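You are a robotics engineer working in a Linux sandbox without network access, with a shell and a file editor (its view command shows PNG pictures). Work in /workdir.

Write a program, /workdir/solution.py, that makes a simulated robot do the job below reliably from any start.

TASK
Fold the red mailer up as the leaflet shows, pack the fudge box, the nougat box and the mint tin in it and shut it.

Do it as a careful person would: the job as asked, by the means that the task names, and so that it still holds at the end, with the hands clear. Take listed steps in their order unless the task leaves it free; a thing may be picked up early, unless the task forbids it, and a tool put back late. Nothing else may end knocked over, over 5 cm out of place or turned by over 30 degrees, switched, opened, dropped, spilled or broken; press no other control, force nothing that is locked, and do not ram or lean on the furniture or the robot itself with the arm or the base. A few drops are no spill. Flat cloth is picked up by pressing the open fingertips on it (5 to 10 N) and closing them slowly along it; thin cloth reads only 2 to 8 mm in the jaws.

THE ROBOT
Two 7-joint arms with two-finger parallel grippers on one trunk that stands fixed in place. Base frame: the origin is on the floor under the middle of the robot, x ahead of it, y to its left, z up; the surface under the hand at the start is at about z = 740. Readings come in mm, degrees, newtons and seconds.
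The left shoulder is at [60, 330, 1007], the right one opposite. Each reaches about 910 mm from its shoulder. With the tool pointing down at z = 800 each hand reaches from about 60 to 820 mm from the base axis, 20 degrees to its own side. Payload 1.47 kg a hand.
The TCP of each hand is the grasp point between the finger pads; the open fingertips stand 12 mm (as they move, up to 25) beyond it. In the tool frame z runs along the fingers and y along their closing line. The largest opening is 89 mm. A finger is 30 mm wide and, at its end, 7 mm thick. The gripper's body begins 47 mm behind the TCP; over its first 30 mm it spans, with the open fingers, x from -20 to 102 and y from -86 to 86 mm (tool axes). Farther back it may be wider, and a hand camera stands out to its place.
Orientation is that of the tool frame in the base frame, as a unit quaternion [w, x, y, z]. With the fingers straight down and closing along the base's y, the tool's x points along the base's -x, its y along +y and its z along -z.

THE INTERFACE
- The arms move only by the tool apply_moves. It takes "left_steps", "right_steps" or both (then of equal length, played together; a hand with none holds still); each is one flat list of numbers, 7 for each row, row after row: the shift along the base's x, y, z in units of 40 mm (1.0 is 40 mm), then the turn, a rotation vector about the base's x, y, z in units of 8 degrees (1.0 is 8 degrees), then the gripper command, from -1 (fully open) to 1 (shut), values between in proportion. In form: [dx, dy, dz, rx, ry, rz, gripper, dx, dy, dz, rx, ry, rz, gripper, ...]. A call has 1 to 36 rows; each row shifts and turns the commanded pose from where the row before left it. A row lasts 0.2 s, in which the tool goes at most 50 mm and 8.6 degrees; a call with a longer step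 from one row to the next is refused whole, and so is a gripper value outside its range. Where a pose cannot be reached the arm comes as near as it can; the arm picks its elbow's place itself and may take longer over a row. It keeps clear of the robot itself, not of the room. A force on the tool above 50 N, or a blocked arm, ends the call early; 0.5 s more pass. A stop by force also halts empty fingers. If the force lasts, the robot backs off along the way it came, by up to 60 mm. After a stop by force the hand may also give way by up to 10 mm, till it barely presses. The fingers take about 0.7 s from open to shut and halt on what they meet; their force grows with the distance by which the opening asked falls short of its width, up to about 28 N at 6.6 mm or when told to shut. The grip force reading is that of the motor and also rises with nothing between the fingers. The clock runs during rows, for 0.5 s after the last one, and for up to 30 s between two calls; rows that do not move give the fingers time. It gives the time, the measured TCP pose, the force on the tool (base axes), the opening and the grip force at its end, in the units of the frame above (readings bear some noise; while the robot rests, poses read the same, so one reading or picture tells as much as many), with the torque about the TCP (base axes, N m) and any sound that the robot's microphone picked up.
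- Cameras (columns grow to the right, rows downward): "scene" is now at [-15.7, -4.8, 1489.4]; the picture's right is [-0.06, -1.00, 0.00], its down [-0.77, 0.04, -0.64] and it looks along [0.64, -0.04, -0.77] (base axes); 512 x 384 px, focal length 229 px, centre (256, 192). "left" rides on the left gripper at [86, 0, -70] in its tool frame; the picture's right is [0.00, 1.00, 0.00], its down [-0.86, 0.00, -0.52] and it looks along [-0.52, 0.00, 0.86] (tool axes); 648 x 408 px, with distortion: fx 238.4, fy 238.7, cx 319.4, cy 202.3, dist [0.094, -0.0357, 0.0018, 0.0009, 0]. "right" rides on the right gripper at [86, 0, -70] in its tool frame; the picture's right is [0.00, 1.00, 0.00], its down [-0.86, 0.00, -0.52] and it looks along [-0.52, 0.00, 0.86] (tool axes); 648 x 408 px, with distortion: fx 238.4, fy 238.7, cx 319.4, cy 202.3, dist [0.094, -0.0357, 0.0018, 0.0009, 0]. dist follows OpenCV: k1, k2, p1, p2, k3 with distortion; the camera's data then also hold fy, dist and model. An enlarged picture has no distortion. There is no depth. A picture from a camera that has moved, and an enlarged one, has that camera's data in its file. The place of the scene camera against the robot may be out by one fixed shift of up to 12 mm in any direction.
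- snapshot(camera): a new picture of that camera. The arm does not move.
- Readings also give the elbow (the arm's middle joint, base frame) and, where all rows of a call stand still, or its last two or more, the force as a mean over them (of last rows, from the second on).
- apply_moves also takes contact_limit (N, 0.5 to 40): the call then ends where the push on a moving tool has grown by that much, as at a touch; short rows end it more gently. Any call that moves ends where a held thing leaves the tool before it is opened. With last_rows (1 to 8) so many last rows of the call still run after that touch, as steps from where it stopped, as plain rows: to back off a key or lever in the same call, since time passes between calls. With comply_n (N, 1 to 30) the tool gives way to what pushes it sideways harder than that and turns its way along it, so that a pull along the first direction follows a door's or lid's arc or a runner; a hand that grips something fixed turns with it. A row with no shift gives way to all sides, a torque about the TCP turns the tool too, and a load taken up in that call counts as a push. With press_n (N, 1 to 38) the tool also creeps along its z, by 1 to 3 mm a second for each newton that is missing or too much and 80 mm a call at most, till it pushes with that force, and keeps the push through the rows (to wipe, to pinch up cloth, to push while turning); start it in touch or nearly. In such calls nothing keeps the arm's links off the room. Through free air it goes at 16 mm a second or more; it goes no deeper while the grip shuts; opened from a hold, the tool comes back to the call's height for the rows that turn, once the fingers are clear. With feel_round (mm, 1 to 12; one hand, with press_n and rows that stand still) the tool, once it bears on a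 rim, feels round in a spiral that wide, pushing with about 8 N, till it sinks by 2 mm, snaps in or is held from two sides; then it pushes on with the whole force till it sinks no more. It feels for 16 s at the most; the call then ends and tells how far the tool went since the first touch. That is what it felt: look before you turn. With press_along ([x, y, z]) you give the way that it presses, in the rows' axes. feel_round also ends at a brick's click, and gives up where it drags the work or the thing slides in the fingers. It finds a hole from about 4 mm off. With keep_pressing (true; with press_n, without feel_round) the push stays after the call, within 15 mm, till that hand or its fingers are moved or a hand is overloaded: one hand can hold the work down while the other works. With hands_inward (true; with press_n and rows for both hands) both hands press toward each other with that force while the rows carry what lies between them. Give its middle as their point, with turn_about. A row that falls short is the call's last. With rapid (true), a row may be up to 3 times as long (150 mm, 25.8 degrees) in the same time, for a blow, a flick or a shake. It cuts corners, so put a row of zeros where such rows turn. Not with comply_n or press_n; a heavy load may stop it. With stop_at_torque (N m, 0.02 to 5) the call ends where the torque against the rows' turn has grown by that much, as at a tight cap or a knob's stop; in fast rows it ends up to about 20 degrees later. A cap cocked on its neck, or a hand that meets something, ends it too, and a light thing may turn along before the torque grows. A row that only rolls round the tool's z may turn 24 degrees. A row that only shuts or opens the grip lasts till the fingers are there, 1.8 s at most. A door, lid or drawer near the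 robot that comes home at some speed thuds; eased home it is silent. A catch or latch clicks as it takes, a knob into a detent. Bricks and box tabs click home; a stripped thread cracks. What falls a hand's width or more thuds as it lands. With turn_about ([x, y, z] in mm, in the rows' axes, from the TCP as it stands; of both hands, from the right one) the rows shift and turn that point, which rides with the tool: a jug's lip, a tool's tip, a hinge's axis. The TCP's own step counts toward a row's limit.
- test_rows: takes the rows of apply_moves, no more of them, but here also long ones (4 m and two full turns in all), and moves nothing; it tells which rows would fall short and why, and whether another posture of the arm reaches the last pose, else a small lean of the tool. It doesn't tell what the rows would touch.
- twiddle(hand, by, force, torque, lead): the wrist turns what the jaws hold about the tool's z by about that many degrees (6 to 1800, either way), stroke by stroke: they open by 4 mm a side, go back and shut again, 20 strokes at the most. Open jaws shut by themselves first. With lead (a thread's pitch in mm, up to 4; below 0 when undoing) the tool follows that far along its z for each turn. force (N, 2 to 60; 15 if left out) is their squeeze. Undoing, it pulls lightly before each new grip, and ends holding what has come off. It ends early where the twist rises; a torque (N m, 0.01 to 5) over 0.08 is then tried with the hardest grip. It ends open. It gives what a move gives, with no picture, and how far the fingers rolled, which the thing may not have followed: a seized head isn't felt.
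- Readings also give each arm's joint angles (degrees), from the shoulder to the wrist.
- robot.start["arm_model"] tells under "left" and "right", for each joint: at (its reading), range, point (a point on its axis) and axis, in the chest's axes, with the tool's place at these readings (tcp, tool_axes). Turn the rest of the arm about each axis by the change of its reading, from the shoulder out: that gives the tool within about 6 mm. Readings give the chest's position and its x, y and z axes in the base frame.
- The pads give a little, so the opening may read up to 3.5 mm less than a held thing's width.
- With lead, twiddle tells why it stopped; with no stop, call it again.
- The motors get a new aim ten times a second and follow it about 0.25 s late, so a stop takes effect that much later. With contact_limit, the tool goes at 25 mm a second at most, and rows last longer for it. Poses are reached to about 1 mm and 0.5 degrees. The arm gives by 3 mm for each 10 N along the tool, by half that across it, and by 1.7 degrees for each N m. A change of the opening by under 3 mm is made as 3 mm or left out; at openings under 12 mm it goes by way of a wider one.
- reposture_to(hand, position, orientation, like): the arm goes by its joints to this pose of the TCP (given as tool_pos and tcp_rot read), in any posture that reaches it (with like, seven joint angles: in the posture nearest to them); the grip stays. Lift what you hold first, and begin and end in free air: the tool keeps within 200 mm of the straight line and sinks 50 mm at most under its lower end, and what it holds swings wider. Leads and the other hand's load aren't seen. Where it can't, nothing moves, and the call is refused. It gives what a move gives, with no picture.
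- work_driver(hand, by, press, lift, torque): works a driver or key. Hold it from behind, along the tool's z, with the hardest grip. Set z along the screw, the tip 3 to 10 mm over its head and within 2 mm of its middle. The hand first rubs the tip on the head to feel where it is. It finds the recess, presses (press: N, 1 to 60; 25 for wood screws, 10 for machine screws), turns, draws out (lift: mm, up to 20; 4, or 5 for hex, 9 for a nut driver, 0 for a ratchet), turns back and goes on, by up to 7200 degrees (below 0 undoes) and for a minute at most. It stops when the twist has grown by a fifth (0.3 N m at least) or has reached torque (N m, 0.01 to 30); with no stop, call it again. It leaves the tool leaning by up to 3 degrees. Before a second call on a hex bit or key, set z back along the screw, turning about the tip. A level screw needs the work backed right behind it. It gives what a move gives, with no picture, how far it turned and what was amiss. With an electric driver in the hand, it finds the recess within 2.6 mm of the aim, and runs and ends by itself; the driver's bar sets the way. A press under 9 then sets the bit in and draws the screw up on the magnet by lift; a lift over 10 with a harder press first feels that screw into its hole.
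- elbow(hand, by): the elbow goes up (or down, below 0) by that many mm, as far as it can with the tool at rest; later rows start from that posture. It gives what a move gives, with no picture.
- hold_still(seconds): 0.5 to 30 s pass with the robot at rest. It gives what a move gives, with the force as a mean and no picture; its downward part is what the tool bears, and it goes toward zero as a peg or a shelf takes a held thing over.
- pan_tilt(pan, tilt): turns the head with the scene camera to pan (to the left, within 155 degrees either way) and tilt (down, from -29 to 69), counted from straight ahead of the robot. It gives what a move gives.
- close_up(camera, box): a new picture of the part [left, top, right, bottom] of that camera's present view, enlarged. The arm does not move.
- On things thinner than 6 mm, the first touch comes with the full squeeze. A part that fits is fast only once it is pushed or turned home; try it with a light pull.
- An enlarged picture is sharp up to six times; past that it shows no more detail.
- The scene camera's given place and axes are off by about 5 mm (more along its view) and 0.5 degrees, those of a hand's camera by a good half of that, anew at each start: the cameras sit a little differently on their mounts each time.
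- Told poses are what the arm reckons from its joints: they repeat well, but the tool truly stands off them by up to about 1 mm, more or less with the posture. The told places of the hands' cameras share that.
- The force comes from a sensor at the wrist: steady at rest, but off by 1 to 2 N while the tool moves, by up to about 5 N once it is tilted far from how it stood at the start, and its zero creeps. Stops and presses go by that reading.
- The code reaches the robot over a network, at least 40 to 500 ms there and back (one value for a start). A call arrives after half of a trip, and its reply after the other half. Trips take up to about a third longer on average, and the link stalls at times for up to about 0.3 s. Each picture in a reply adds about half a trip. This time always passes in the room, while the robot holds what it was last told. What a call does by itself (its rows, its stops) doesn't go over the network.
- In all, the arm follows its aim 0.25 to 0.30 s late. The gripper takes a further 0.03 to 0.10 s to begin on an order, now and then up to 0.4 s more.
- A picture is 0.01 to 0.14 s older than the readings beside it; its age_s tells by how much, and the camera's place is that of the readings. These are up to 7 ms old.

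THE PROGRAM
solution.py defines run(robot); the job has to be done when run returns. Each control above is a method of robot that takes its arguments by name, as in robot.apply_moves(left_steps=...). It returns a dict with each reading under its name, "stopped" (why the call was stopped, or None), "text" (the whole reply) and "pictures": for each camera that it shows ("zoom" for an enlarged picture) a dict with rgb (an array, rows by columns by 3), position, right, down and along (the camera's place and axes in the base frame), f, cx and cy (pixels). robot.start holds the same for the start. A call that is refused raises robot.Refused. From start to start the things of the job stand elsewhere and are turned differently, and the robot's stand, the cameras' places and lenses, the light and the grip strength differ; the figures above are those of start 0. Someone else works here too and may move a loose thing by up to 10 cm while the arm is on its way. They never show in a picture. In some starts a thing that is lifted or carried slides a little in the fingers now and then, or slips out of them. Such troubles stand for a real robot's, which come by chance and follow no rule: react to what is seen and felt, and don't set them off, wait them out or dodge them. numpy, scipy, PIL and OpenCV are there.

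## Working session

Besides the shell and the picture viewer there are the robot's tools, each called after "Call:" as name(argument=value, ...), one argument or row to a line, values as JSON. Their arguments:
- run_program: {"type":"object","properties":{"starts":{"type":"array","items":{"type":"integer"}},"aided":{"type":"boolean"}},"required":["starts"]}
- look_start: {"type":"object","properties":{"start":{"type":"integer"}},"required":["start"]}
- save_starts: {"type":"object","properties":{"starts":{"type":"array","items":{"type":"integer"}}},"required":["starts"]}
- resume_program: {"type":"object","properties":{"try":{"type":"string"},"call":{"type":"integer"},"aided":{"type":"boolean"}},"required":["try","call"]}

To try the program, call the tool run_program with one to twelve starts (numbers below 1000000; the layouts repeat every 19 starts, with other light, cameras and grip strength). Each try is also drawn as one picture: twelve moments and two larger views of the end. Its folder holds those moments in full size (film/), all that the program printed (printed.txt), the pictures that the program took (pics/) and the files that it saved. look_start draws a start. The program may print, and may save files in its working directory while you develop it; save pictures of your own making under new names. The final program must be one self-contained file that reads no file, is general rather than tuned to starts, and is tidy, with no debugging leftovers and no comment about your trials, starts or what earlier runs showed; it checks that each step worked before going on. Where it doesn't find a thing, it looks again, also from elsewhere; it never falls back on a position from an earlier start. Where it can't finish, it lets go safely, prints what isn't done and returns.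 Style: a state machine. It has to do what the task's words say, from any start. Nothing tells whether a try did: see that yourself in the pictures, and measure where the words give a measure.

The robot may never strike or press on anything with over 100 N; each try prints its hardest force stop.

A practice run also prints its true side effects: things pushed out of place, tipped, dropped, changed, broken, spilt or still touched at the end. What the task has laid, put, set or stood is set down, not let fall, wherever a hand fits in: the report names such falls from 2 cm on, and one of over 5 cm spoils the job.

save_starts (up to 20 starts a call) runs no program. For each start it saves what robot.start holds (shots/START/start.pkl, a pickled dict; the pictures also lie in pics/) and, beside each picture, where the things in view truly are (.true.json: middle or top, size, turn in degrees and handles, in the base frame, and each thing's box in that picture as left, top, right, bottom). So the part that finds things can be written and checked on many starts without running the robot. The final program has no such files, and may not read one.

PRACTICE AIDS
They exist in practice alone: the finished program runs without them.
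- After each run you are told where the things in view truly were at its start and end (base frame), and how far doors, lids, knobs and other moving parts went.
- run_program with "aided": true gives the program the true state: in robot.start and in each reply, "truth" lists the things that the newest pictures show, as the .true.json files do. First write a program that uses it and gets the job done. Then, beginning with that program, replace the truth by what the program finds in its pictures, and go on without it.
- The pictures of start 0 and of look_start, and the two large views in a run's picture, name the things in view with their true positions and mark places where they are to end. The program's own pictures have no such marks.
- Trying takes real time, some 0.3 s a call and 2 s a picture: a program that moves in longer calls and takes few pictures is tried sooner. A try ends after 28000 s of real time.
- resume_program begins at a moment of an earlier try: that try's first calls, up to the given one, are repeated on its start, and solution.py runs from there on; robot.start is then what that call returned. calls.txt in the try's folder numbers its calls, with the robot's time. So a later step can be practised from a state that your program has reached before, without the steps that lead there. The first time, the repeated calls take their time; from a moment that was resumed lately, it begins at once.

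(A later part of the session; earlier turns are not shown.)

```bash
cd /workdir && cat src/job.py
```

```text
# ---------------------------------------------------------------- poses on the mailer, for the left hand

FINGER = np.array([(0, 0, 0), (0, 4, 0), (0, 13, -8.5)])  # a fingertip's outline, from its pad's edge
LOOK = Pose((-40, 190, 170), tool(-90, 0, 62), 80)
SURVEY = [Pose((30, 200, 210), tool(-90, 0, 60), OPEN), Pose((30, 170, 220), tool(-160), OPEN),
          Pose((80, 150, 220), tool(-25, 0, 10), OPEN)]
HOLD_DOWN = Pose((0, 84, 61), tool(-90, 0, 86), 70, (-15, 0, 0))
# The lid's way down: how far it gapes, how far the flap is folded, and the fingers' distances from their crease.
LEADING = [(65, 108, 32, 24), (46, 113, 32, 28), (35, 114, 32, 32), (25, 110, 28, 30), (18, 105, 21, 28)]
LEAN = 32.0  # of the hand that holds the front wall, to leave the other hand room
INSET = 72.0  # of the floor's middle from the table's edge, so that the front wall overhangs


def on_front_wall(angle, along, normal=0.0, y=0.0):
    """A point `along` the front wall from its crease and `normal` off its middle plane, inward."""
    return np.array([-HALF_X - along * cos(angle) + normal * sin(angle), y,
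                     CARD / 2 + along * sin(angle) + normal * cos(angle)])


def on_back_wall(angle, along, normal=0.0, y=0.0):
    return on_front_wall(angle, along, normal, y) * (-1, 1, 1)


def under_front_wall(angle):
    """One finger's pad under the front wall's rim."""
    lean = np.interp(angle, (0, 90, 135), (35, 38, 45))
    overlap = np.interp(angle, (0, 55), (14, 11))
    axes = tool(-90, -lean)
    if angle < 90 - lean:
        return Pose(on_front_wall(angle, WALL, -CARD / 2, 30) + overlap * axes[:, 2], axes, 28, (0, 14, 0))
    return Pose(on_front_wall(angle, WALL - overlap, -CARD / 2, 30), axes, 28, (0, 14, 0))


def handle(angle, lean, opening=0.0):
    """The grip on the front wall, with the wall at that angle and the wrist leaning out."""
    return Pose(on_front_wall(angle, 27, 0, 40), tool(-90, angle - 90, lean), opening)


def behind_flap(angle, along=176.0):
    """Shut fingers behind the flap, or nearer the floor, with the back wall, lid and flap in line at that angle."""
    swing = np.interp(angle, (70, 146), (0, -32))  # keeps the wrist away from the shoulder
    return Pose(on_back_wall(angle, along, -9, 52), rot("z", swing) @ tool(-90, 0, 65), 0)


def behind_back_wall(angle, y=66.0):
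    """Shut fingers behind the back wall; farther out they keep higher, over whatever lies on the table."""
    return Pose(on_back_wall(angle, 40, -CARD / 2, y) + (0, 0, 0.4 * (y - 66)), tool(-90, 0, 68), 0, (0, 13, 0))


def behind_ear(back, wall, angle, radius=30.0):
    """A fingertip's upper corner behind an ear that is folded to that angle; the lower corner clears the side."""
    x, y, _ = on_front_wall(wall, 30, radius * sin(angle), 85 + radius * cos(angle))
    if back:
        return Pose((-x, y, 34), rot("z", np.interp(angle, (20, 100), (0, 25))) @ tool(-90, 0, 55), 0, (15, 0, 0))
    return Pose((x, y, 31), tool(-90, 0, 45), 0, (15, 0, 0))


def against_side(point, normal, lean, opening):
    """The inner finger touching the side's outer face at that point."""
    axes, profile = tool(-180, 0, lean), FINGER * (1, -1, 1)
    return Pose(point, axes, opening, profile[np.argmin(profile @ axes.T @ normal)] - (0, opening / 2, 0))


def raising_side(angle):
    """Shut fingers under the side, which is straight and raised to that angle."""
    along, normal = np.array([0, cos(angle), sin(angle)]), np.array([0, sin(angle), -cos(angle)])
    lean = np.interp(angle, (20, 70), (38, 18))
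    crease = np.array([np.interp(angle, (20, 60), (-26, -16)), HALF_Y, CARD / 2]) + normal * CARD / 2
    if angle < 90 - lean:
        return Pose(crease + 121.5 * along, tool(-180, 0, lean), 0, (0, -13, -16))
    return against_side(crease + 108 * along, normal, lean, 0)


def rolling_side(angle):
    """The inner finger rolling the inner wall over by that angle, the outer finger backing the outer wall."""
    along, normal = np.array([0, -sin(angle), cos(angle)]), np.array([0, cos(angle), sin(angle)])
    crease = np.array([-16, HALF_Y - 6.5 * sin(angle / 2), 59.75 + 6.5 * cos(angle / 2)])
    point = crease + 42 * along + normal * CARD / 2
    lean = np.interp(angle, (0, 90, 150), (18, 15, 0))
    opening = (92 - point[1]) / cos(lean) if angle >= 90 else np.interp(angle, (0, 60), (0, 53))
    return against_side(point, normal, lean, opening)


def swinging(part, angle, opening=None):
    """The front finger on a wing or the flap, folded to that angle; in the lid's frame.

    Unless the opening is given, the rear finger keeps behind the lid and backs it at the last.
    """
    crease, outward, lean, ahead, aside = {"wing": ((0, 77, 52), (0, 1, 0), 88, 36, 32),
                                           "flap": ((0, -10, LID), (0, 0, 1), 0, 40, 34)}[part]
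    axes, outward, forward = tool(-90, 0, lean), np.array(outward, float), np.array([-1.0, 0, 0])
    normal = outward * sin(angle) - forward * cos(angle)
    point = crease + aside * cos(angle) * outward + ahead * sin(angle) * forward + normal * CARD / 2
    if opening is None:
        opening = ahead + 14.0 if angle < 100 else np.interp(angle, (100, 130), (14, 2)) - point[0]
    profile = FINGER if opening else np.vstack([FINGER, FINGER * (1, -1, 1)])
    return Pose(point, axes, opening, profile[np.argmin(profile @ axes.T @ normal)] + (0, opening / 2, 0))


def at_flap(wall, gape, flap, along, normal=CARD / 2):
    """A point `along` the flap from its crease, or back along the lid if negative; the lid gapes by that angle."""
    slope = gape - flap if along > 0 else gape
    return (on_back_wall(wall, WALL, 0, -10) + LID * np.array([-cos(gape), 0, sin(gape)])
            + along * np.array([-cos(slope), 0, sin(slope)]) + normal * np.array([sin(slope), 0, cos(slope)]))


def astride(front, rear):
    """The two fingertips at these points."""
    x, _, z = rear - front
    return Pose((front + rear) / 2, tool(-90, -np.degrees(np.arctan2(z, x))), np.hypot(x, z))


def on_lid(gape):
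    """The rear fingertip on the lid, the other one well in front of the mailer."""
    return Pose(at_flap(90, gape, 0, -28), tool(-90, -20), 72, (0, -36, 0))


# ---------------------------------------------------------------- the job

class Job:
    """Each state is a method that does one step, checks it and names the next state."""

    def __init__(self, robot):
        self.robot = robot
        self.arms = Arms(robot)
        self.left, self.right = self.arms.hands
        self.mailer = {"x": 550.0, "y": 0.0, "z": 740.0, "yaw": 0.0}  # with its creases and the cameras' mounts
        self.items = [Item("fudge box", (74, 40, 20), None, -1), Item("mint tin", (60, 40, 18), GREEN, 1),
                      Item("nougat box", (76, 36, 19), BLUE, 0)]
        self.packed = []
        self.views = []
        self.bench = None  # where the mailer is worked on
        self.holder = self.held_at = None  # the hand on the front wall, and the mailer's frame when it took hold
        self.lean = self.rest_angle = 0.0  # of that hand, and of the wall when it is let go
        self.load = None  # the hand that carries an item, and its grip

    def run(self, state="survey"):
        failures = {}
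        while state != "done":
            try:
                state = getattr(self, state)()
            except (Trouble, self.robot.Refused) as trouble:
                failures[state] = failures.get(state, 0) + 1
                print(f"{state.replace('_', ' ')}: {trouble}")
                if not self.clear_hands() or failures[state] > (5 if state == "pack" else 2):
                    print(f"Not done: {state.replace('_', ' ')} and all that follows. The mailer is not shut.")
                    return
        print("The mailer is folded, packed and shut.")

    # -- moving

    @property
    def box(self):
        return placed(self.mailer)

    def near_and_far(self):
        """The hand on the side where the mailer is worked on, and the other one."""
        return self.arms.hands[::1 if self.bench.origin[1] > 0 else -1]

    def go(self, hand, path, frame=None, **options):
        return self.arms.move(frame or self.box, {hand: path}, **options)

    def both(self, pose, frame, **options):
        self.arms.move(frame, dict.fromkeys(self.arms.hands, pose), **options)

    def press(self, hand, pose, by, frame=None):
        """Press down at the pose, aiming `by` past it."""
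        self.go(hand, pose.moved((0, 0, 10)), frame, step=15)
        before = self.arms.read(hand, "ft_force")[2]
        self.go(hand, pose.moved(by), frame, step=3.5)
        if self.arms.read(hand, "ft_force")[2] - before < 4:
            raise Trouble("the fingers met nothing to press on")

    def take_hold(self, hand, lean=LEAN):
        """Grip the front wall and set it upright."""
        if self.holder is not hand:
            self.let_go()
            self.look("front wall")
            grip = handle(self.mailer["front wall"], lean, 36)
            self.go(hand, [grip.moved(draw=110), grip.moved(draw=60)])
            self.go(hand, grip, step=15)
            self.holder, self.held_at, self.lean = hand, self.box, lean
            if not 1 < self.arms.grip(hand, 0) < 6:
                raise Trouble("the front wall is not in the jaws")
            self.rest_angle, self.mailer["front wall"] = self.mailer["front wall"], 90.0
            self.go(hand, handle(90, lean), turn=4)

    def let_go(self):
        if self.holder:
            hand, self.holder = self.holder, None
            self.go(hand, handle(self.rest_angle, self.lean), self.held_at, turn=4)
            self.arms.grip(hand, 36)
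            self.go(hand, handle(self.rest_angle, self.lean, 36).moved(draw=70), self.held_at, step=15)
            self.mailer["front wall"] = self.rest_angle

    def clear_hands(self):
        """Let go of everything and draw back. Returns whether that worked."""
        try:
            if self.load:
                self.put_back()
            for hand in sorted(self.arms.hands, key=lambda hand: hand is self.holder):
                if hand is self.holder:
                    self.let_go()
                elif hand.position[2] < self.mailer["z"] + 160:
                    self.arms.grip(hand, min(OPEN, max(hand.opening, self.arms.read(hand, "opening")) + 16))
                    self.arms.shift(hand, -75 * hand.axes[:, 2] + (0, 0, 10))
                self.arms.shift(hand, (0, 0, max(0.0, self.mailer["z"] + 240 - hand.position[2])))
        except (Trouble, self.robot.Refused) as trouble:
            print(f"drawing back: {trouble}")
            return False
        return True

    # -- looking

    def snap(self, camera):
        return View(camera, self.robot.snapshot(camera=camera)["pictures"][camera])

    def look(self, *creases, twice=False):
        """Measure where the mailer is and how those creases stand, with the cameras of the free hands.

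        Looking twice adds a view from farther back, which shows what the first one sees edge-on.
        """
        free = [hand for hand in self.arms.hands if hand is not self.holder]
        over = Frame(np.maximum(self.box.origin, (445, -np.inf, 0)), self.bench.axes)
        for pose, reach, turn in ((LOOK, 126, 32), (LOOK.moved((0, 20, 90)), 266, 64)):
            self.views = []
            for place in [pose.moved((100, 10, 0))] * twice + [pose]:
                self.arms.move(over, dict.fromkeys(free, place))
                for hand in filter(self.arms.twisted, free):
                    self.arms.unwind(hand, over, place)
                self.views += [self.snap(hand.name) for hand in free]
            state, share = self.measure(self.mailer, creases)
            if share < 0.6:
                state, share = self.measure(search_mailer(self.views, self.mailer, (reach, reach), turn)[0], creases)
            if share >= 0.6:
                self.mailer = state
                return
        raise Trouble("the mailer doesn't look as it should")

    def measure(self, guess, creases):
        spread = {"x": 8, "y": 8, "yaw": 3, **dict.fromkeys(creases, 10)}
        state, _ = fit(self.views, mailer_faces, RED, guess, spread, (14, 10, 7))
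        state.update({crease: guess.get(crease, 0.0) for crease in creases})
        for crease in creases:
            state[crease] = likeliest_angle(self.views, state, crease, state[crease] + np.arange(-96, 49, 8))
        return fit(self.views, mailer_faces, RED, state, spread, (10, 7, 5, 3, 3))

    def expect(self, crease, low, high):
        if not low <= self.mailer[crease] <= high:
            raise Trouble(f"the {crease} stands at {self.mailer[crease]:.0f} degrees")

    # -- states: getting ready

    def survey(self):
        """Find the blank and the items, and calibrate the hands' cameras on the blank."""
        whole = {**self.mailer, "x": 550.0, "y": 0.0, "yaw": 0.0}
        for pan in (0, 30, -30):
            self.robot.pan_tilt(pan=pan, tilt=50)
            rough, score = search_mailer([self.snap(name) for name in ("scene", "left", "right")], whole, (300, 400), 88)
            if score > 0.8:
                break
        else:
            raise Trouble("the mailer is not to be seen")
        over = Frame((np.clip(rough["x"], 445, 530), np.clip(rough["y"], -100, 100), rough["z"]))
        for hand in sorted(self.arms.hands, key=lambda hand: hand.side * (rough["y"] - hand.position[1]), reverse=True):
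            self.arms.unwind(hand, over, SURVEY[0])
        views = []
        for pose in SURVEY:
            self.both(pose, over)
            views += [self.snap(hand.name) for hand in self.arms.hands]
        mounts = {(hand.name, name): 3.0 if "shift" in name else 0.4 for hand in self.arms.hands for name in MOUNT}
        state, share = fit(views, mailer_faces, RED, search_mailer(views[:4], rough, (112, 112), 24)[0],
                           {"x": 8, "y": 8, "z": 3, "yaw": 3, **mounts}, (14, 10, 7, 5, 3, 3, 2))
        if share < 0.7:
            raise Trouble("the pictures of the blank don't agree")
        self.mailer = state
        for item in self.items:
            item.search(views[2:4], {**state, "x": state["x"] + 40}, (170, 450))
        return "find_edge"

    def find_edge(self):
        """Feel for the table's front edge, and choose a place on it with room on both sides."""
        over = placed({**self.mailer, "y": 0, "yaw": 0})
        left, right = (over.out(hand.flip @ self.feel_edge(hand, over)) for hand in self.arms.hands)
        yaw = np.degrees(np.arctan2(right[0] - left[0], left[1] - right[1]))
        edge = Frame(((left[0] + right[0]) / 2, 0, self.mailer["z"]), rot("z", yaw))
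        here = self.mailer["y"]
        sides = [y for item in self.items if item.state for y in block_faces(item.size, placed(item.state))[0][:, 1]]
        least = max([y for y in sides if y < here], default=here - 258) + 258
        most = min([y for y in sides if y > here], default=here + 258) - 258
        self.bench = Frame(edge.out((INSET, np.clip(0, least, most) if least < most else (least + most) / 2, 0)), edge.axes)
< truncated lines 294-418 >
... [f"{hand.name} front ear", f"{hand.name} back ear"]
        self.look("back wall")
        for back, ear in enumerate(ears):
            if self.mailer.get(ear, 0) < 60:
                wall, far = (np.clip(self.mailer["back wall"], 70, 80), 150) if back else (90, 140)
                start = behind_ear(back, wall, -40, 38)
                self.go(hand, [start.moved((0, 60, 25)), start])
                self.go(hand, [behind_ear(back, wall, a) for a in range(-10, far + 1, 10)], step=6)
                self.arms.wait(6)
                self.go(hand, [behind_ear(back, wall, a) for a in range(far - 20, 49, -20)], step=12)
                self.go(hand, behind_ear(back, wall, 50).moved((0, 70, 25)))
                self.mailer[ear] = 86.0
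        self.look("back wall", *ears, twice=True)
        for ear in ears:
            self.expect(ear, 60, 140)

    def right_back_wall(self):
        """Folding the ears draws the back wall open; it has to stand upright before the sides close."""
        self.take_hold(self.left)
        self.look("back wall")
        first = self.mailer["back wall"] - 14
        self.go(self.right, [behind_back_wall(first, y) for y in (150, 100, 66)], step=20)
        self.go(self.right, [behind_back_wall(80), behind_back_wall(94)], step=4)
        self.arms.wait(4)
        self.go(self.right, [behind_back_wall(65, y) for y in (66, 100, 150)], step=15)
        self.mailer["back wall"] = 83.0
        self.look("back wall")
        self.expect("back wall", 76, 100)
        return "fold_right_side"

    def fold_right_side(self):
        self.fold_side(self.right)
        return "fold_left_side"

    def fold_left_side(self):
        self.fold_side(self.left)
        return "seat_tabs"

    def fold_side(self, hand):
        """Raise a side, roll its inner wall down over the ears and press the tab home."""
        holder = self.arms.other(hand)
        creases = [f"{hand.name} {part}" for part in ("outer wall", "wall top", "inner wall")]
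        self.take_hold(holder)
        self.look("back wall", *creases)
        start = raising_side(13)
        self.go(hand, [start.moved((0, 35, 130)), start.moved((0, 8, 0), 50)])
        self.go(holder, handle(90, LEAN), self.held_at.turned("x", 7.5 * hand.side, (0, -95 * hand.side, 0)), turn=2)
        self.go(hand, [start.moved((0, 8, 0)), start], step=10)
        self.go(holder, handle(90, LEAN).moved((0, 0, -2)), self.held_at, turn=2)
        self.go(hand, [raising_side(a) for a in range(20, 91, 10)] + [rolling_side(a) for a in (15, 30, 45)], step=10)
        self.go(hand, [rolling_side(a) for a in (60, 75, 90, 105, 120, 135, 150, 160, 168, 175)], step=5)
        pinch = Pose((-16, 84.75, rolling_side(180).point[2]), tool(-180), 0)
        self.go(hand, pinch.moved(opening=12), step=2)
        self.arms.grip(hand, 0)
        self.go(hand, pinch.moved((0, 0, -14)), step=1.5)
        self.arms.grip(hand, 26)
        self.go(hand, pinch.moved((0, 0, 60), opening=26), step=15)
        self.arms.grip(hand, 0)
        self.press_top(hand)
        self.mailer.update(dict.fromkeys(creases, 90.0))
        self.rest_angle = 90.0
        self.look("back wall", creases[0])
        self.expect(creases[0], 83, 97)

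    def seat_tabs(self):
        """The first side may ride on its back ear till the second has drawn the back wall upright: press both again."""
        self.let_go()
        self.look()
        for hand in self.arms.hands:
            self.press_top(hand)
        self.look("back wall")
        self.expect("back wall", 82, 100)
        return "pack"

    def press_top(self, hand):
        top = Pose((-14, 82, 61), tool(-180), 0)
        self.go(hand, top.moved((0, 0, 30)))
        self.press(hand, top, (0, 0, -8))
        self.arms.wait(1.5)
        self.go(hand, [top.moved((0, 0, 20)), top.moved((-10, 60, 70))], step=20)

    # -- states: packing

    def pack(self):
        """Pack the next item: the two outer ones first, then the one between them."""
        item = self.items[len(self.packed)]
        if not self.lies_inside(item):
            self.pick(item)
            self.place(item)
            if not self.lies_inside(item):
                item.state = None
                raise Trouble(f"the {item.name} is not in the mailer")
        for _ in range(3):
            if self.leaves_room(item):
                self.packed.append(item)
                return "pack" if len(self.packed) < len(self.items) else "fold_flap"
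            self.nudge(item)
            self.lies_inside(item)
        raise Trouble(f"the {item.name} doesn't lie in its place")

    def lies_inside(self, item):
        self.look("back wall", "lid")
        return item.search(self.views, {**self.mailer, "z": self.mailer["z"] + CARD}, (21, 63))

    def leaves_room(self, item):
        """Whether the item is clear of where the flap, the wings and the middle item go."""
        x, y, _ = self.box.into(block_faces(item.size, placed(item.state))[0]).T
        return x.min() > -40.5 and np.abs(y).max() < 72 and (not item.slot or np.min(item.slot * y) > 18.5)

    def spot(self, item):
        """The frame on the mailer's floor where the item is to lie."""
        if item.slot:
            y = item.slot * (24 + item.size[1] / 2)
        else:
            y = np.mean([self.box.into(placed(other.state).origin)[1] for other in self.packed])
        return Frame(self.box.out((3, y, CARD)), self.box.axes)

    def pick(self, item):
        """Grip the item across its width and lift it."""
        length, width, height = item.size
        grip = Pose((-7, 0, 7 if item.slot else height - 8.5), tool(-180, -8), width + 12)
        if not item.state:
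            self.search_table(item)
        hand = self.left if self.box.into(placed(item.state).origin)[1] > 0 else self.right
        aimed = None
        for _ in range(5):
            yaw = (item.state["yaw"] * hand.side + 10) % 180 - 10
            frame = placed({**item.state, "yaw": yaw * hand.side})
            if aimed and np.linalg.norm(frame.origin - aimed.origin) < 6 and abs(frame.yaw - aimed.yaw) < 8:
                break
            self.go(hand, [grip.moved((0, 0, 75 if aimed else 130), opening=OPEN)], frame)
            aimed = frame
            if not item.search([self.snap(hand.name)], item.state, (126, 126)):
                item.state = None
                raise Trouble(f"the {item.name} is not where it was")
        self.go(hand, grip.moved((0, 0, 30)), frame, step=15)
        if self.go(hand, grip, frame, step=4, touch=8):
            raise Trouble(f"the fingers landed on the {item.name}")
        if self.arms.grip(hand, width - 3) > width + 3:
            raise Trouble(f"the {item.name} sits askew in the jaws")
        self.load = hand, grip.moved(opening=width - 3), frame
        self.carry(item, Frame(frame.origin + (0, 0, 30), frame.axes), step=10)

    def carry(self, item, frame, **options):
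        """Bring the item onto that frame. Returns whether it touched something."""
        hand, grip, _ = self.load
        touched = self.go(hand, grip, frame, **options)
        if self.arms.read(hand, "grasp_force") < 1.5 and self.arms.read(hand, "opening") < grip.opening + 1:
            self.load = None
            raise Trouble(f"the {item.name} is not in the jaws")
        return touched

    def search_table(self, item):
        for shift in ((30, 0, 0), (130, 130, 30)):
            self.both(SURVEY[1].moved(shift), self.box)
            views = [self.snap(hand.name) for hand in self.arms.hands]
            self.both(LOOK, self.box)
            if item.search(views, {**self.mailer, "x": self.mailer["x"] + 150}, (230, 520)):
                return
        raise Trouble(f"the {item.name} is not to be seen")

    def put_back(self):
        (hand, grip, frame), self.load = self.load, None
        self.arms.shift(hand, (0, 0, max(0.0, self.mailer["z"] + 100 - hand.position[2])))
        self.go(hand, [grip.moved((0, 0, 80)), grip.moved((0, 0, 20))], frame)
        self.go(hand, grip, frame, step=3, touch=4)

    def place(self, item):
        """Set the item down inside. Beside a wall the hand leans inward, since the fingers' backs slope."""
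        hand, grip, _ = self.load
        width = item.size[1]
        spot = self.spot(item).turned("x", 15 * item.slot, (0, -item.slot * width / 2, 0))
        beside = 170 * hand.side - self.box.into(spot.origin)[1]

        def shifted(x, y, z):
            return Frame(spot.origin + self.box.axes @ (x, y, z), spot.axes)

        self.carry(item, shifted(-25, beside, 28), step=20, turn=6)
        self.carry(item, shifted(-25, beside, 78), step=20)
        self.carry(item, shifted(-25, 0, 78), step=20)
        self.carry(item, shifted(-2, 0, 68), step=10)
        if self.carry(item, shifted(0, 0, 30), step=5, touch=5):
            raise Trouble(f"the {item.name} met the mailer's rim")
        self.carry(item, shifted(0, 0, 0 if item.slot else 23 - grip.point[2]), step=2.5, touch=4)
        self.arms.grip(hand, width + 6)
        self.load = None
        self.go(hand, grip.moved(opening=width + 6), shifted(-2, 0, 35), step=8)
        self.go(hand, grip.moved(opening=width + 6), shifted(-30, 0, 130))

    def nudge(self, item):
        """Draw the item to its place with the shut fingers on its top."""
        goal = self.spot(item)
        here = placed({**item.state, "yaw": (item.state["yaw"] - goal.yaw + 90) % 180 - 90 + goal.yaw})
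        hand = self.left if self.box.into(here.origin)[1] > 0 else self.right
        top = Pose((-10, 0, item.size[2]), tool(-180, -8), 0)
        self.go(hand, [top.moved((-20, 0, 110)), top.moved((0, 0, 30))], here)
        self.go(hand, top.moved((0, 0, -4)), here, step=3, touch=5)
        top.point[2] = self.arms.tip(hand, here)[2] - 1.5
        self.go(hand, top, here)
        self.go(hand, top, goal, step=3, turn=2)
        self.go(hand, [top.moved((0, 0, 30)), top.moved((-20, 0, 110))], goal, step=15)

    # -- states: shutting

    def lid_frame(self):
        """Origin on the lid's crease, Z up the lid, X out of its back."""
        wall = self.mailer["back wall"]
        return Frame(self.box.out(on_back_wall(wall, WALL)), self.box.axes @ rot("y", 90 - wall - self.mailer["lid"]))

    def fold_flap(self):
        """Fold the flap only a little, so that it will hold the lid shut; then one wing, in the same hold."""
        hand, holder = self.near_and_far()
        wing = f"{hand.name} wing"
        self.look("back wall", "lid")
        lid = self.lid_frame()
        hold, between = Pose((0, 60, 54), tool(-90, 0, 88), 44), Pose((40, 170, 160), tool(-90, 0, 50), 0)
        self.arms.move(lid, {holder: [hold.moved(draw=100), hold.moved(draw=12)], hand: between}, step=20)
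        self.go(holder, hold.moved(opening=14), lid, step=4)
        if not 1 < self.arms.grip(holder, 0) < 6:
            raise Trouble("the lid is not in the jaws")
        self.crease(hand, lid, "flap", 120)
        self.go(hand, [swinging("flap", 40, 0).moved(draw=40), between], lid)
        if self.mailer.get(wing, 0) < 30:
            self.fold_wing(hand, lid)
        self.arms.grip(holder, 20)
        self.go(holder, [hold.moved(draw=25, opening=20), hold.moved(draw=85, opening=30)], lid, step=15)
        self.mailer.update({"flap": 57.0, wing: 94.0})
        self.look("back wall", "lid", "flap", wing)
        self.expect("flap", 35, 95)
        return "fold_wings"

    def fold_wings(self):
        """The wings have to stand square to the lid to clear the side walls."""
        for hand in self.arms.hands:
            wing, holder = f"{hand.name} wing", self.arms.other(hand)
            if self.mailer.get(wing, 0) < 82:
                self.look("back wall", "lid", wing)
                self.hold_down(holder)
                self.fold_wing(hand, self.lid_frame())
                self.stop_holding_down(holder)
                self.mailer[wing] = 94.0
                self.look("back wall", "lid", wing)
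                self.expect(wing, 82, 125)
        return "shut_lid"

    def hold_down(self, hand):
        self.go(hand, HOLD_DOWN.moved((0, 60, 12)), step=20)
        self.press(hand, HOLD_DOWN, (0, 0, -7))

    def stop_holding_down(self, hand):
        self.go(hand, [HOLD_DOWN.moved((0, 0, 8)), HOLD_DOWN.moved((0, 70, 15))], step=10)

    def crease(self, hand, lid, part, far):
        """Bend a wing or the flap over with shut fingers."""
        start = swinging(part, 0, 0).moved((14, 0, 0))
        self.go(hand, [start.moved(draw=50), start], lid, step=20)
        self.go(hand, [swinging(part, a, 0) for a in np.linspace(0, far, 9)], lid, step=7)
        self.go(hand, [swinging(part, a, 0) for a in np.linspace(far, 40, 5)[1:]], lid, step=12)

    def fold_wing(self, hand, lid):
        self.crease(hand, lid, "wing", 140)
        self.go(hand, swinging("wing", 40), lid, step=12)
        self.arms.grip(hand, hand.opening)
        self.go(hand, [swinging("wing", a) for a in (60, 80, 100, 115, 130, 145, 165)], lid, step=6)
        self.arms.wait(4)
        back = [swinging("wing", a) for a in (140, 120, 100, 75)]
        self.go(hand, back + [back[-1].moved(draw=70)], lid, step=12)

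    def shut_lid(self):
        """Lead the lid down with the flap bent in, so that it passes inside the front wall, and press it shut."""
        hand, holder = self.near_and_far()
        self.look("back wall", "lid", "flap")
        wall = self.mailer["back wall"]
        gape = 180 - wall - self.mailer["lid"]
        self.hold_down(holder)
        self.go(hand, [Pose((30, 150, 225), tool(-90, 0, 30), 50), Pose((20, -10, 215), tool(-90), 50)])
        if gape > 25:
            if gape > 70:
                first = astride(at_flap(wall, gape, 113, 31), at_flap(wall, gape, 113, -12))
                wide = first.moved((10, 0, 0), opening=first.opening + 16)
            else:
                rim = at_flap(wall, gape, self.mailer["flap"], FLAP)
                first = astride(rim + (0, 0, -18), at_flap(wall, gape, 0, -18))
                wide = first.moved((0, 0, 2), opening=first.opening + 10)
            self.go(hand, wide.moved(draw=45))
            self.go(hand, [wide, first], step=5)
            for lid, flap, front, rear in LEADING:
                if lid < gape:
                    self.go(hand, astride(at_flap(wall, lid, flap, front), at_flap(wall, lid, flap, -rear)), step=4, turn=4)
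                    self.arms.wait(0.5)
        self.go(hand, on_lid(min(gape + 10, 15) if gape > 25 else gape + 25), step=4)
        self.go(hand, on_lid(-8), step=3)
        self.arms.wait(6)
        self.go(hand, [on_lid(15), on_lid(15).moved((0, 0, 60))], step=8)
        self.stop_holding_down(holder)
        self.mailer.update({"back wall": 90.0, "lid": 91.0, "flap": 89.0})
        self.look("lid")
        self.expect("lid", 85, 100)
        return "done"


def run(robot):
    Job(robot).run()
```

```bash
cd /workdir && cat src/core.py && cat src/dev.py && cat b.py && cat lg.sh
```

```text
import numpy as np
import cv2
from scipy.spatial.transform import Rotation

# ---------------------------------------------------------------- geometry

MIRROR = np.diag([1.0, -1.0, 1.0])
AXES = {"x": (1.0, 0.0, 0.0), "y": (0.0, 1.0, 0.0), "z": (0.0, 0.0, 1.0)}
OPEN = 88.9
POSTURE = [-100.0, 60.0, 92.0, 148.0, 0.0, 45.0, -95.0]  # elbow outward, every joint far from its ends


def sin(deg):
    return np.sin(np.radians(deg))


def cos(deg):
    return np.cos(np.radians(deg))


def rot(axis, deg):
    axis = np.array(AXES[axis] if isinstance(axis, str) else axis, float)
    return Rotation.from_rotvec(axis * np.radians(deg)).as_matrix()


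def from_quat(q):
    return Rotation.from_quat([q[1], q[2], q[3], q[0]]).as_matrix()


def turn_between(a, b):
    """Rotation vector, in degrees, that takes orientation a to b."""
    return np.degrees(Rotation.from_matrix(b @ a.T).as_rotvec())


def tool(camera, back=0.0, out=0.0):
    """Fingers down with the camera at that azimuth, the wrist then leaning out (+Y) and back (+X)."""
    return rot("y", back) @ rot("x", -out) @ rot("z", camera) @ np.diag([1.0, -1.0, -1.0])


def tip_length(opening):
    """How far the fingertips stand beyond the TCP; the fingers swing on 55 mm links."""
    return np.sqrt(55.0 ** 2 - (opening / 2 - 8.9) ** 2) - 29.6


class Frame:
    def __init__(self, origin=(0, 0, 0), axes=np.eye(3)):
        self.origin = np.array(origin, float)
        self.axes = np.array(axes, float)

    @property
    def yaw(self):
        return np.degrees(np.arctan2(self.axes[1, 0], self.axes[0, 0]))

    def out(self, points):
        return np.asarray(points, float) @ self.axes.T + self.origin

    def into(self, points):
        return (np.asarray(points, float) - self.origin) @ self.axes

    def turned(self, axis, deg, about=(0, 0, 0)):
        """The frame turned about one of its own axes, laid through its point `about`."""
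        axes = self.axes @ rot(axis, deg)
        return Frame(self.out(about) - axes @ np.array(about, float), axes)


class Pose:
    """The fingertips' middle, shifted by `offset` (tool axes), at `point`; written for the left hand."""

    def __init__(self, point, axes, opening, offset=(0, 0, 0)):
        self.point = np.array(point, float)
        self.axes = axes
        self.opening = opening
        self.offset = np.array(offset, float)

    def moved(self, shift=(0, 0, 0), draw=0.0, opening=None):
        """The same pose shifted, drawn back along the fingers, or with another opening."""
        return Pose(self.point + shift - draw * self.axes[:, 2], self.axes,
                    self.opening if opening is None else opening, self.offset)


class Trouble(Exception):
    """A step did not work."""


# ---------------------------------------------------------------- arms

class Hand:
    def __init__(self, name, side):
        self.name = name
        self.side = side
        self.flip = np.eye(3) if side > 0 else MIRROR
        self.position = self.axes = self.opening = None

    def target(self, pose, frame):
        """TCP position, axes and opening in the base frame."""
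        axes = frame.axes @ self.flip @ pose.axes @ self.flip
        reach = self.flip @ pose.offset + (0, 0, tip_length(pose.opening))
        return frame.out(self.flip @ pose.point) - axes @ reach, axes, pose.opening


class Arms:
    def __init__(self, robot):
        self.robot = robot
        self.left, self.right = Hand("left", 1), Hand("right", -1)
        self.hands = (self.left, self.right)
        self.reply = robot.start if "left_tool_pos" in robot.start else robot.hold_still(seconds=0.5)
        for hand in self.hands:
            self.adopt(hand)
            self.hand_opening(hand)

    def hand_opening(self, hand):
        hand.opening = 0.0 if self.read(hand, "grasp_force") > 15 else float(self.read(hand, "opening"))

    def other(self, hand):
        return self.right if hand is self.left else self.left

    def read(self, hand, what):
        return np.array(self.reply[f"{hand.name}_{what}"], float)

    def adopt(self, hand):
        hand.position = self.read(hand, "tool_pos")
        hand.axes = from_quat(self.read(hand, "tcp_rot"))

    def tip(self, hand, frame, offset=(0, 0, 0)):
        """Where the fingertips are, as a Pose would give it."""
        reach = hand.flip @ np.array(offset, float) + (0, 0, tip_length(self.read(hand, "opening")))
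        point = self.read(hand, "tool_pos") + from_quat(self.read(hand, "tcp_rot")) @ reach
        return hand.flip @ frame.into(point)

    def force(self, hand, frame):
        return hand.flip @ (self.read(hand, "ft_force") @ frame.axes)

    def wait(self, seconds):
        self.reply = self.robot.hold_still(seconds=seconds)

    def move(self, frame, paths, step=30.0, turn=7.5, touch=None):
        """Lead each hand through its poses, `step` mm a row. Returns whether a touch of `touch` N ended it."""
        paths = {hand: path if isinstance(path, list) else [path] for hand, path in paths.items()}
        legs = [{hand: hand.target(path[min(k, len(path) - 1)], frame) for hand, path in paths.items()}
                for k in range(max(map(len, paths.values())))]
        return self.follow(legs, step, turn, touch)

    def shift(self, hand, by):
        self.follow([{hand: (hand.position + by, hand.axes, hand.opening)}], 15.0, 7.5)

    def follow(self, legs, step, turn, touch=None):
        hands = list(legs[0])
        marks = []
        now = {hand: (hand.position, hand.axes, hand.opening) for hand in hands}
        for leg in legs:
            count = int(np.ceil(max(1.0, *(np.linalg.norm(leg[h][0] - now[h][0]) / step for h in hands),
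                                    *(np.linalg.norm(turn_between(now[h][1], leg[h][1])) / turn for h in hands))))
            for k in range(1, count + 1):
                marks.append({h: (now[h][0] + (leg[h][0] - now[h][0]) * k / count,
                                  Rotation.from_rotvec(np.radians(turn_between(now[h][1], leg[h][1])) * k / count)
                                  .as_matrix() @ now[h][1],
                                  now[h][2] + (leg[h][2] - now[h][2]) * k / count) for h in hands})
            now = leg
        for _ in range(6):
            marks, stop = self.play(marks, touch)
            if not marks and not stop:
                return False
            if stop and "left the tool" not in stop:
                if touch:
                    return True
                raise Trouble(f"an arm was stopped: {stop}")
            marks = marks or [now]
        raise Trouble("an arm kept stopping")

    def play(self, marks, touch):
        """Send the marks as rows. Returns those not reached and why."""
        options = {"contact_limit": touch} if touch else {}
        while marks:
            batch, marks = marks[:36], marks[36:]
            steps = {}
            for hand in batch[0]:
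                rows = []
                for mark in batch:
                    position, axes, opening = mark[hand]
                    rows += [*(position - hand.position) / 40, *turn_between(hand.axes, axes) / 8,
                             np.clip(1 - 2 * opening / OPEN, -1, 1)]
                    hand.position, hand.axes, hand.opening = position, axes, opening
                steps[hand.name + "_steps"] = [float(value) for value in rows]
            self.reply = self.robot.apply_moves(**steps, **options)
            if self.reply["stopped"]:
                for hand in batch[0]:
                    self.adopt(hand)
                gaps = [sum(np.linalg.norm(mark[h][0] - h.position) + np.linalg.norm(turn_between(h.axes, mark[h][1]))
                            for h in mark) for mark in batch]
                return batch[int(np.argmin(gaps)):] + marks, str(self.reply["stopped"])
            if "out of reach" in self.reply["text"]:
                for hand in batch[0]:
                    self.adopt(hand)
                raise Trouble("a pose is out of reach")
        return [], None

    def unwind(self, hand, frame, pose):
        """Go to a pose in free air, into the posture that leaves the joints the most room."""
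        position, axes, _ = hand.target(pose, frame)
        x, y, z, w = Rotation.from_matrix(axes).as_quat()
        self.reply = self.robot.reposture_to(hand=hand.name, position=[float(v) for v in position],
                                             orientation=[float(v) for v in (w, x, y, z)], like=POSTURE)
        self.adopt(hand)

    def twisted(self, hand):
        """Whether the elbow has wandered from where `unwind` puts it."""
        joints = self.read(hand, "joint angles")
        return abs(joints[4]) > 20 or joints[1] < 0

    def grip(self, hand, opening):
        """Move the fingers alone and wait for them. Returns the opening that they come to."""
        hand.opening = opening
        self.play([{hand: (hand.position, hand.axes, opening)}], None)
        return float(self.read(hand, "opening"))

# ================================================================ DEV ONLY
import json, time, pickle, base64
np.set_printoptions(suppress=True, linewidth=200)
def log(*a):
    open('log.txt','a').write(' '.join(str(np.round(x,1)) if isinstance(x,(np.ndarray,float)) else str(x) for x in a)+'\n')
def hand_boxes(op):
    t=tip_length(op); w=52+34*op/89; B=[]
    for s in (1,-1):
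        for x,y0,y1,z0,z1 in ((15.5,op/2,op/2+6,t-40,t),(8.5,op/2,op/2+13,t-55,t-8.5),(17,max(op/2-5,0),w,-80,t-58),(12,op/2,op/2+26,t-60,t-44)):
            B.append(((-x,min(s*y0,s*y1),z0),(x,max(s*y0,s*y1),z1)))
    B+=[((-20,-50,-77),(20,50,-47)),((-37,-50,-150),(37,50,-77)),((68,-22,-105),(103,22,-62)),((36,-15,-128),(90,15,-100)),((-56,-25,-120),(-32,25,-80)),((-42,-42,-290),(42,42,-150))]
    return np.array(B,float)
def box_pts(B,st=7):
    P=[]
    for lo,hi in B:
        g=[np.linspace(a,b,max(2,int((b-a)/st)+1)) for a,b in zip(lo,hi)]
        G=np.stack(np.meshgrid(*g,indexing='ij'),-1).reshape(-1,3)
        P.append(G[(np.isclose(G,lo)|np.isclose(G,hi)).sum(1)>=2])
    return np.vstack(P)
def box_dist(P,B):
    d=np.maximum(B[None,:,0]-P[:,None],P[:,None]-B[None,:,1])
    return (np.linalg.norm(np.maximum(d,0),axis=2)+np.minimum(d.max(2),0)).min()
def hand_gap(a,b):
    Ba,Bb=hand_boxes(a[2]),hand_boxes(b[2])
    return min(box_dist((box_pts(Ba)@a[1].T+a[0]-b[0])@b[1],Bb),box_dist((box_pts(Bb)@b[1].T+b[0]-a[0])@a[1],Ba))
class Spy:
    def __init__(s,r):
        s.r=r; s.n=0; s.start=r.start; s.Refused=r.Refused; s.T={}; s.new={}; s.take(r.start); s.clock=0
    def take(s,rep):
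        if rep.get('truth'):
            s.new={t['name']:t for t in rep['truth']}; s.T.update(s.new)
        s.clock=rep.get('clock',getattr(s,'clock',0))
    def __getattr__(s,k):
        f=getattr(s.r,k)
        def g(**kw):
            rep=f(**kw); s.n+=1; s.take(rep)
            if rep.get('stopped') and 'contact_limit' not in kw: log(f'#{s.n} STOP',str(rep['stopped'])[:90])
            for l in rep.get('text','').split('\n'):
                if 'sound' in l or 'click' in l or 'thud' in l or ('reach' in l and 'joints allow' not in l): log(f'#{s.n}',l[:200])
            for h in ('left','right'):
                q=rep.get(h+'_joint angles')
                if q is not None and k=='apply_moves' and h+'_steps' in kw:
                    q=np.array(q); m=np.minimum(q-np.array([-175,-116,-175,-3,-175,-95,-175]),np.array([175,118,175,181,175,178,175])-q)
                    open('q.txt','a').write(f'{s.n} {h} {np.round(q).astype(int).tolist()}\n')
                    if m.min()<12: log(f'#{s.n} JOINT',h,np.round(q).astype(int))
            return rep
        return g
    def angles(s):
        return ' '.join(f"{''.join(w[0] for w in n.split()[2:]) if n!='red mailer lid' else 'lid'}={t['now']:.0f}" for n,t in sorted(s.new.items()) if 'now' in t)
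_play=Arms.play
def play(self,marks,touch):
    cur={h:(h.position,h.axes,h.opening) for h in self.hands}; g=1e9
    for m in marks[::2]+marks[-1:]:
        cur.update(m); g=min(g,hand_gap(*cur.values()))
    if g<8: log(f'#{self.robot.n+1} HAND GAP',float(g))
    if g<-5: raise Trouble('hands would collide')
    return _play(self,marks,touch)
Arms.play=play

STATES='survey find_edge align raise_front_wall raise_back_wall make_room fold_left_ears fold_right_ears right_back_wall fold_right_side fold_left_side seat_tabs pack fold_flap fold_wings shut_lid'.split()
class Halt(Exception): pass
def dump(J):
    fr=lambda f:None if f is None else (f.origin,f.axes)
    return dict(mailer=J.mailer,items=[i.state for i in J.items],packed=[J.items.index(i) for i in J.packed],bench=fr(J.bench),held_at=fr(J.held_at),
                holder=J.holder and J.holder.name,rest=J.rest_angle,lean=J.lean,cmd=[(h.position,h.axes,h.opening) for h in J.arms.hands])
def restore(J,d):
    J.mailer=d['mailer']; J.packed=[J.items[k] for k in d['packed']]; J.rest_angle=d['rest']; J.lean=d['lean']
    for i,s in zip(J.items,d['items']): i.state=s
    J.bench=d['bench'] and Frame(*d['bench']); J.held_at=d['held_at'] and Frame(*d['held_at']); J.holder=d['holder'] and getattr(J,d['holder'])
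    for h,c in zip(J.arms.hands,d['cmd']): h.position,h.axes,h.opening=c
def wrap_state(name):
    f=getattr(Job,name)
    def g(J):
        r=J.robot
        if name==CFG.get('stop') : raise Halt
        log(f'== #{r.n} {name} t={r.clock:.0f}'); pickle.dump((name,r.n,dump(J)),open(f'st_{r.n}.pkl','wb'))
        try: return f(J)
        except Exception as e: log(f'#{r.n} FAIL',repr(e)[:200]); raise
    setattr(Job,name,g)
for n in STATES: wrap_state(n)
short=lambda n:''.join(w[0] for w in n.split()) if ' ' in n else n
def tname(c): return 'red mailer '+{'flap':'tuck flap','left wing':'left lid wing','right wing':'right lid wing'}.get(c,c)
_snap=Job.snap
def snap(J,cam):
    v=_snap(J,cam); v.n=J.robot.n; v.truth=dict(J.robot.new)
    pickle.dump((cam,v.truth,J.mailer),open(f'v_{v.n}.pkl','wb')); return v
Job.snap=snap
_measure=Job.measure
def measure(J,guess,creases):
    t0=time.process_time(); s,share=_measure(J,guess,creases); T={k:v for w in J.views for k,v in w.truth.items()}; m=T.get('red mailer')
    pickle.dump(([v.n for v in J.views],guess,creases,s,share,T),open(f'm_{J.robot.n}.pkl','wb'))
    e=f"err({s['x']-m['centre'][0]:.1f},{s['y']-m['centre'][1]:.1f},{(s['yaw']-m['yaw'])%360-90 if True else 0:.1f})" if m else ''
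    log(f"#{J.robot.n} look ({s['x']:.0f},{s['y']:.0f},{s['yaw']:.1f}) sh={share:.2f} {e}",*[f"{short(c)}={s.get(c,0):.0f}"+(f"/{T[tname(c)]['now']:.0f}" if tname(c) in T else '') for c in creases],
        '|',*[f"{short(c)}~{s.get(c,0):.0f}/{T[tname(c)]['now']:.0f}" for c in PANELS if c not in creases and c!='floor' and tname(c) in T and abs(s.get(c,0)-T[tname(c)]['now'])>4],f'{time.process_time()-t0:.1f}s')
    return s,share
Job.measure=measure
_search=Item.search
def search(it,views,around,reach):
    ok=_search(it,views,around,reach); t={k:v for w in views for k,v in w.truth.items()}.get(it.name); s=it.state
    pickle.dump(([v.n for v in views],it.name,around,reach,ok,s,t),open(f'i_{views[-1].n}_{it.name[:4]}.pkl','wb'))
    log(f'#{views[-1].n} item',it.name,ok,*([f"({s['x']:.0f},{s['y']:.0f},{s['yaw']:.0f})"] if ok else []),*([f"err({s['x']-t['centre'][0]:.1f},{s['y']-t['centre'][1]:.1f},{(s['yaw']-t['yaw']+90)%180-90:.1f}) z={t['centre'][2]} tilt={t.get('tilt')}"] if ok and t else [t and t['centre']]))
    return ok
Item.search=search
_press=Job.press
def press(J,hand,pose,by,frame=None):
    try: _press(J,hand,pose,by,frame)
    finally: log(f'#{J.robot.n} press',hand.name,J.arms.force(hand,J.box),'z',J.arms.tip(hand,frame or J.box,pose.offset)[2]-pose.point[2])
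Job.press=press
_carry=Job.carry
def carry(J,item,frame,**o):
    h=J.load[0]; t=None
    try: t=_carry(J,item,frame,**o); return t
    finally:
        if t is not False or o.get('step')in(10,2.5): log(f'#{J.robot.n} carry',h.name,'touch',t,'grip',float(J.arms.read(h,'grasp_force')),float(J.arms.read(h,'opening')),'tip',J.arms.tip(h,J.box))
Job.carry=carry
_lr=Job.leaves_room
def leaves_room(J,item):
    r=_lr(J,item); x,y,_=J.box.into(block_faces(item.size,placed(item.state))[0]).T
    log(f'#{J.robot.n} room',item.name,r,np.array([x.min(),x.max(),y.min(),y.max()])); return r
Job.leaves_room=leaves_room
_wait=Arms.wait
def wait(A,seconds):
    _wait(A,seconds)
    if CFG.get('spy'):
        r=A.robot; f=[A.read(h,'ft_force') for h in A.hands]; r.snapshot(camera=CFG['spy']); log(f'#{r.n} held',*f,*[A.read(h,'opening') for h in A.hands],r.angles())
Arms.wait=wait
_grip=Arms.grip
def grip(A,hand,opening):
    o=_grip(A,hand,opening)
    if CFG.get('spy'):
        r=A.robot; f=A.read(hand,'ft_force'); g=float(A.read(hand,'grasp_force')); r.snapshot(camera=hand.name); log(f'#{r.n} grip',hand.name,opening,o,g,f,r.angles())
    return o
Arms.grip=grip
def run(robot):
    S=Spy(robot); state='survey'
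    J=Job(S)
    if CFG.get('saved'):
        state,S.n,d=pickle.loads(base64.b64decode(CFG['saved'])); restore(J,d)
    try: J.run(CFG.get('state') or state)
    except Halt: pass
    log(f'END #{S.n} t={S.clock:.0f}',S.angles())
"""b.py final | [stop=STATE] [from=RUNPREFIX:CALL] [state=STATE]"""
import sys,glob,base64,py_compile
a=dict(x.split('=') if '=' in x else (x,1) for x in sys.argv[1:])
src=''.join(open(f'src/{f}.py').read()+'\n' for f in('core','vision','job')).rstrip()+'\n'
if 'final' not in a:
    if 'from' in a:
        r,n=a.pop('from').split(':'); a['saved']=base64.b64encode(open(glob.glob(f'runs/{r}*')[0]+f'/st_{n}.pkl','rb').read()).decode()
    src+=f'\nCFG={a!r}\n'+open('src/dev.py').read()
open('solution.py','w').write(src); py_compile.compile('solution.py',doraise=True)
d=$(ls -d runs/${1:-*}* | tail -1); echo $d; cat $d/log.txt | tr -s ' ' | grep -v 'left the tool' | cut -c1-220 | sed -n "${2:-1},\$p"; tail -4 $d/printed.txt
```

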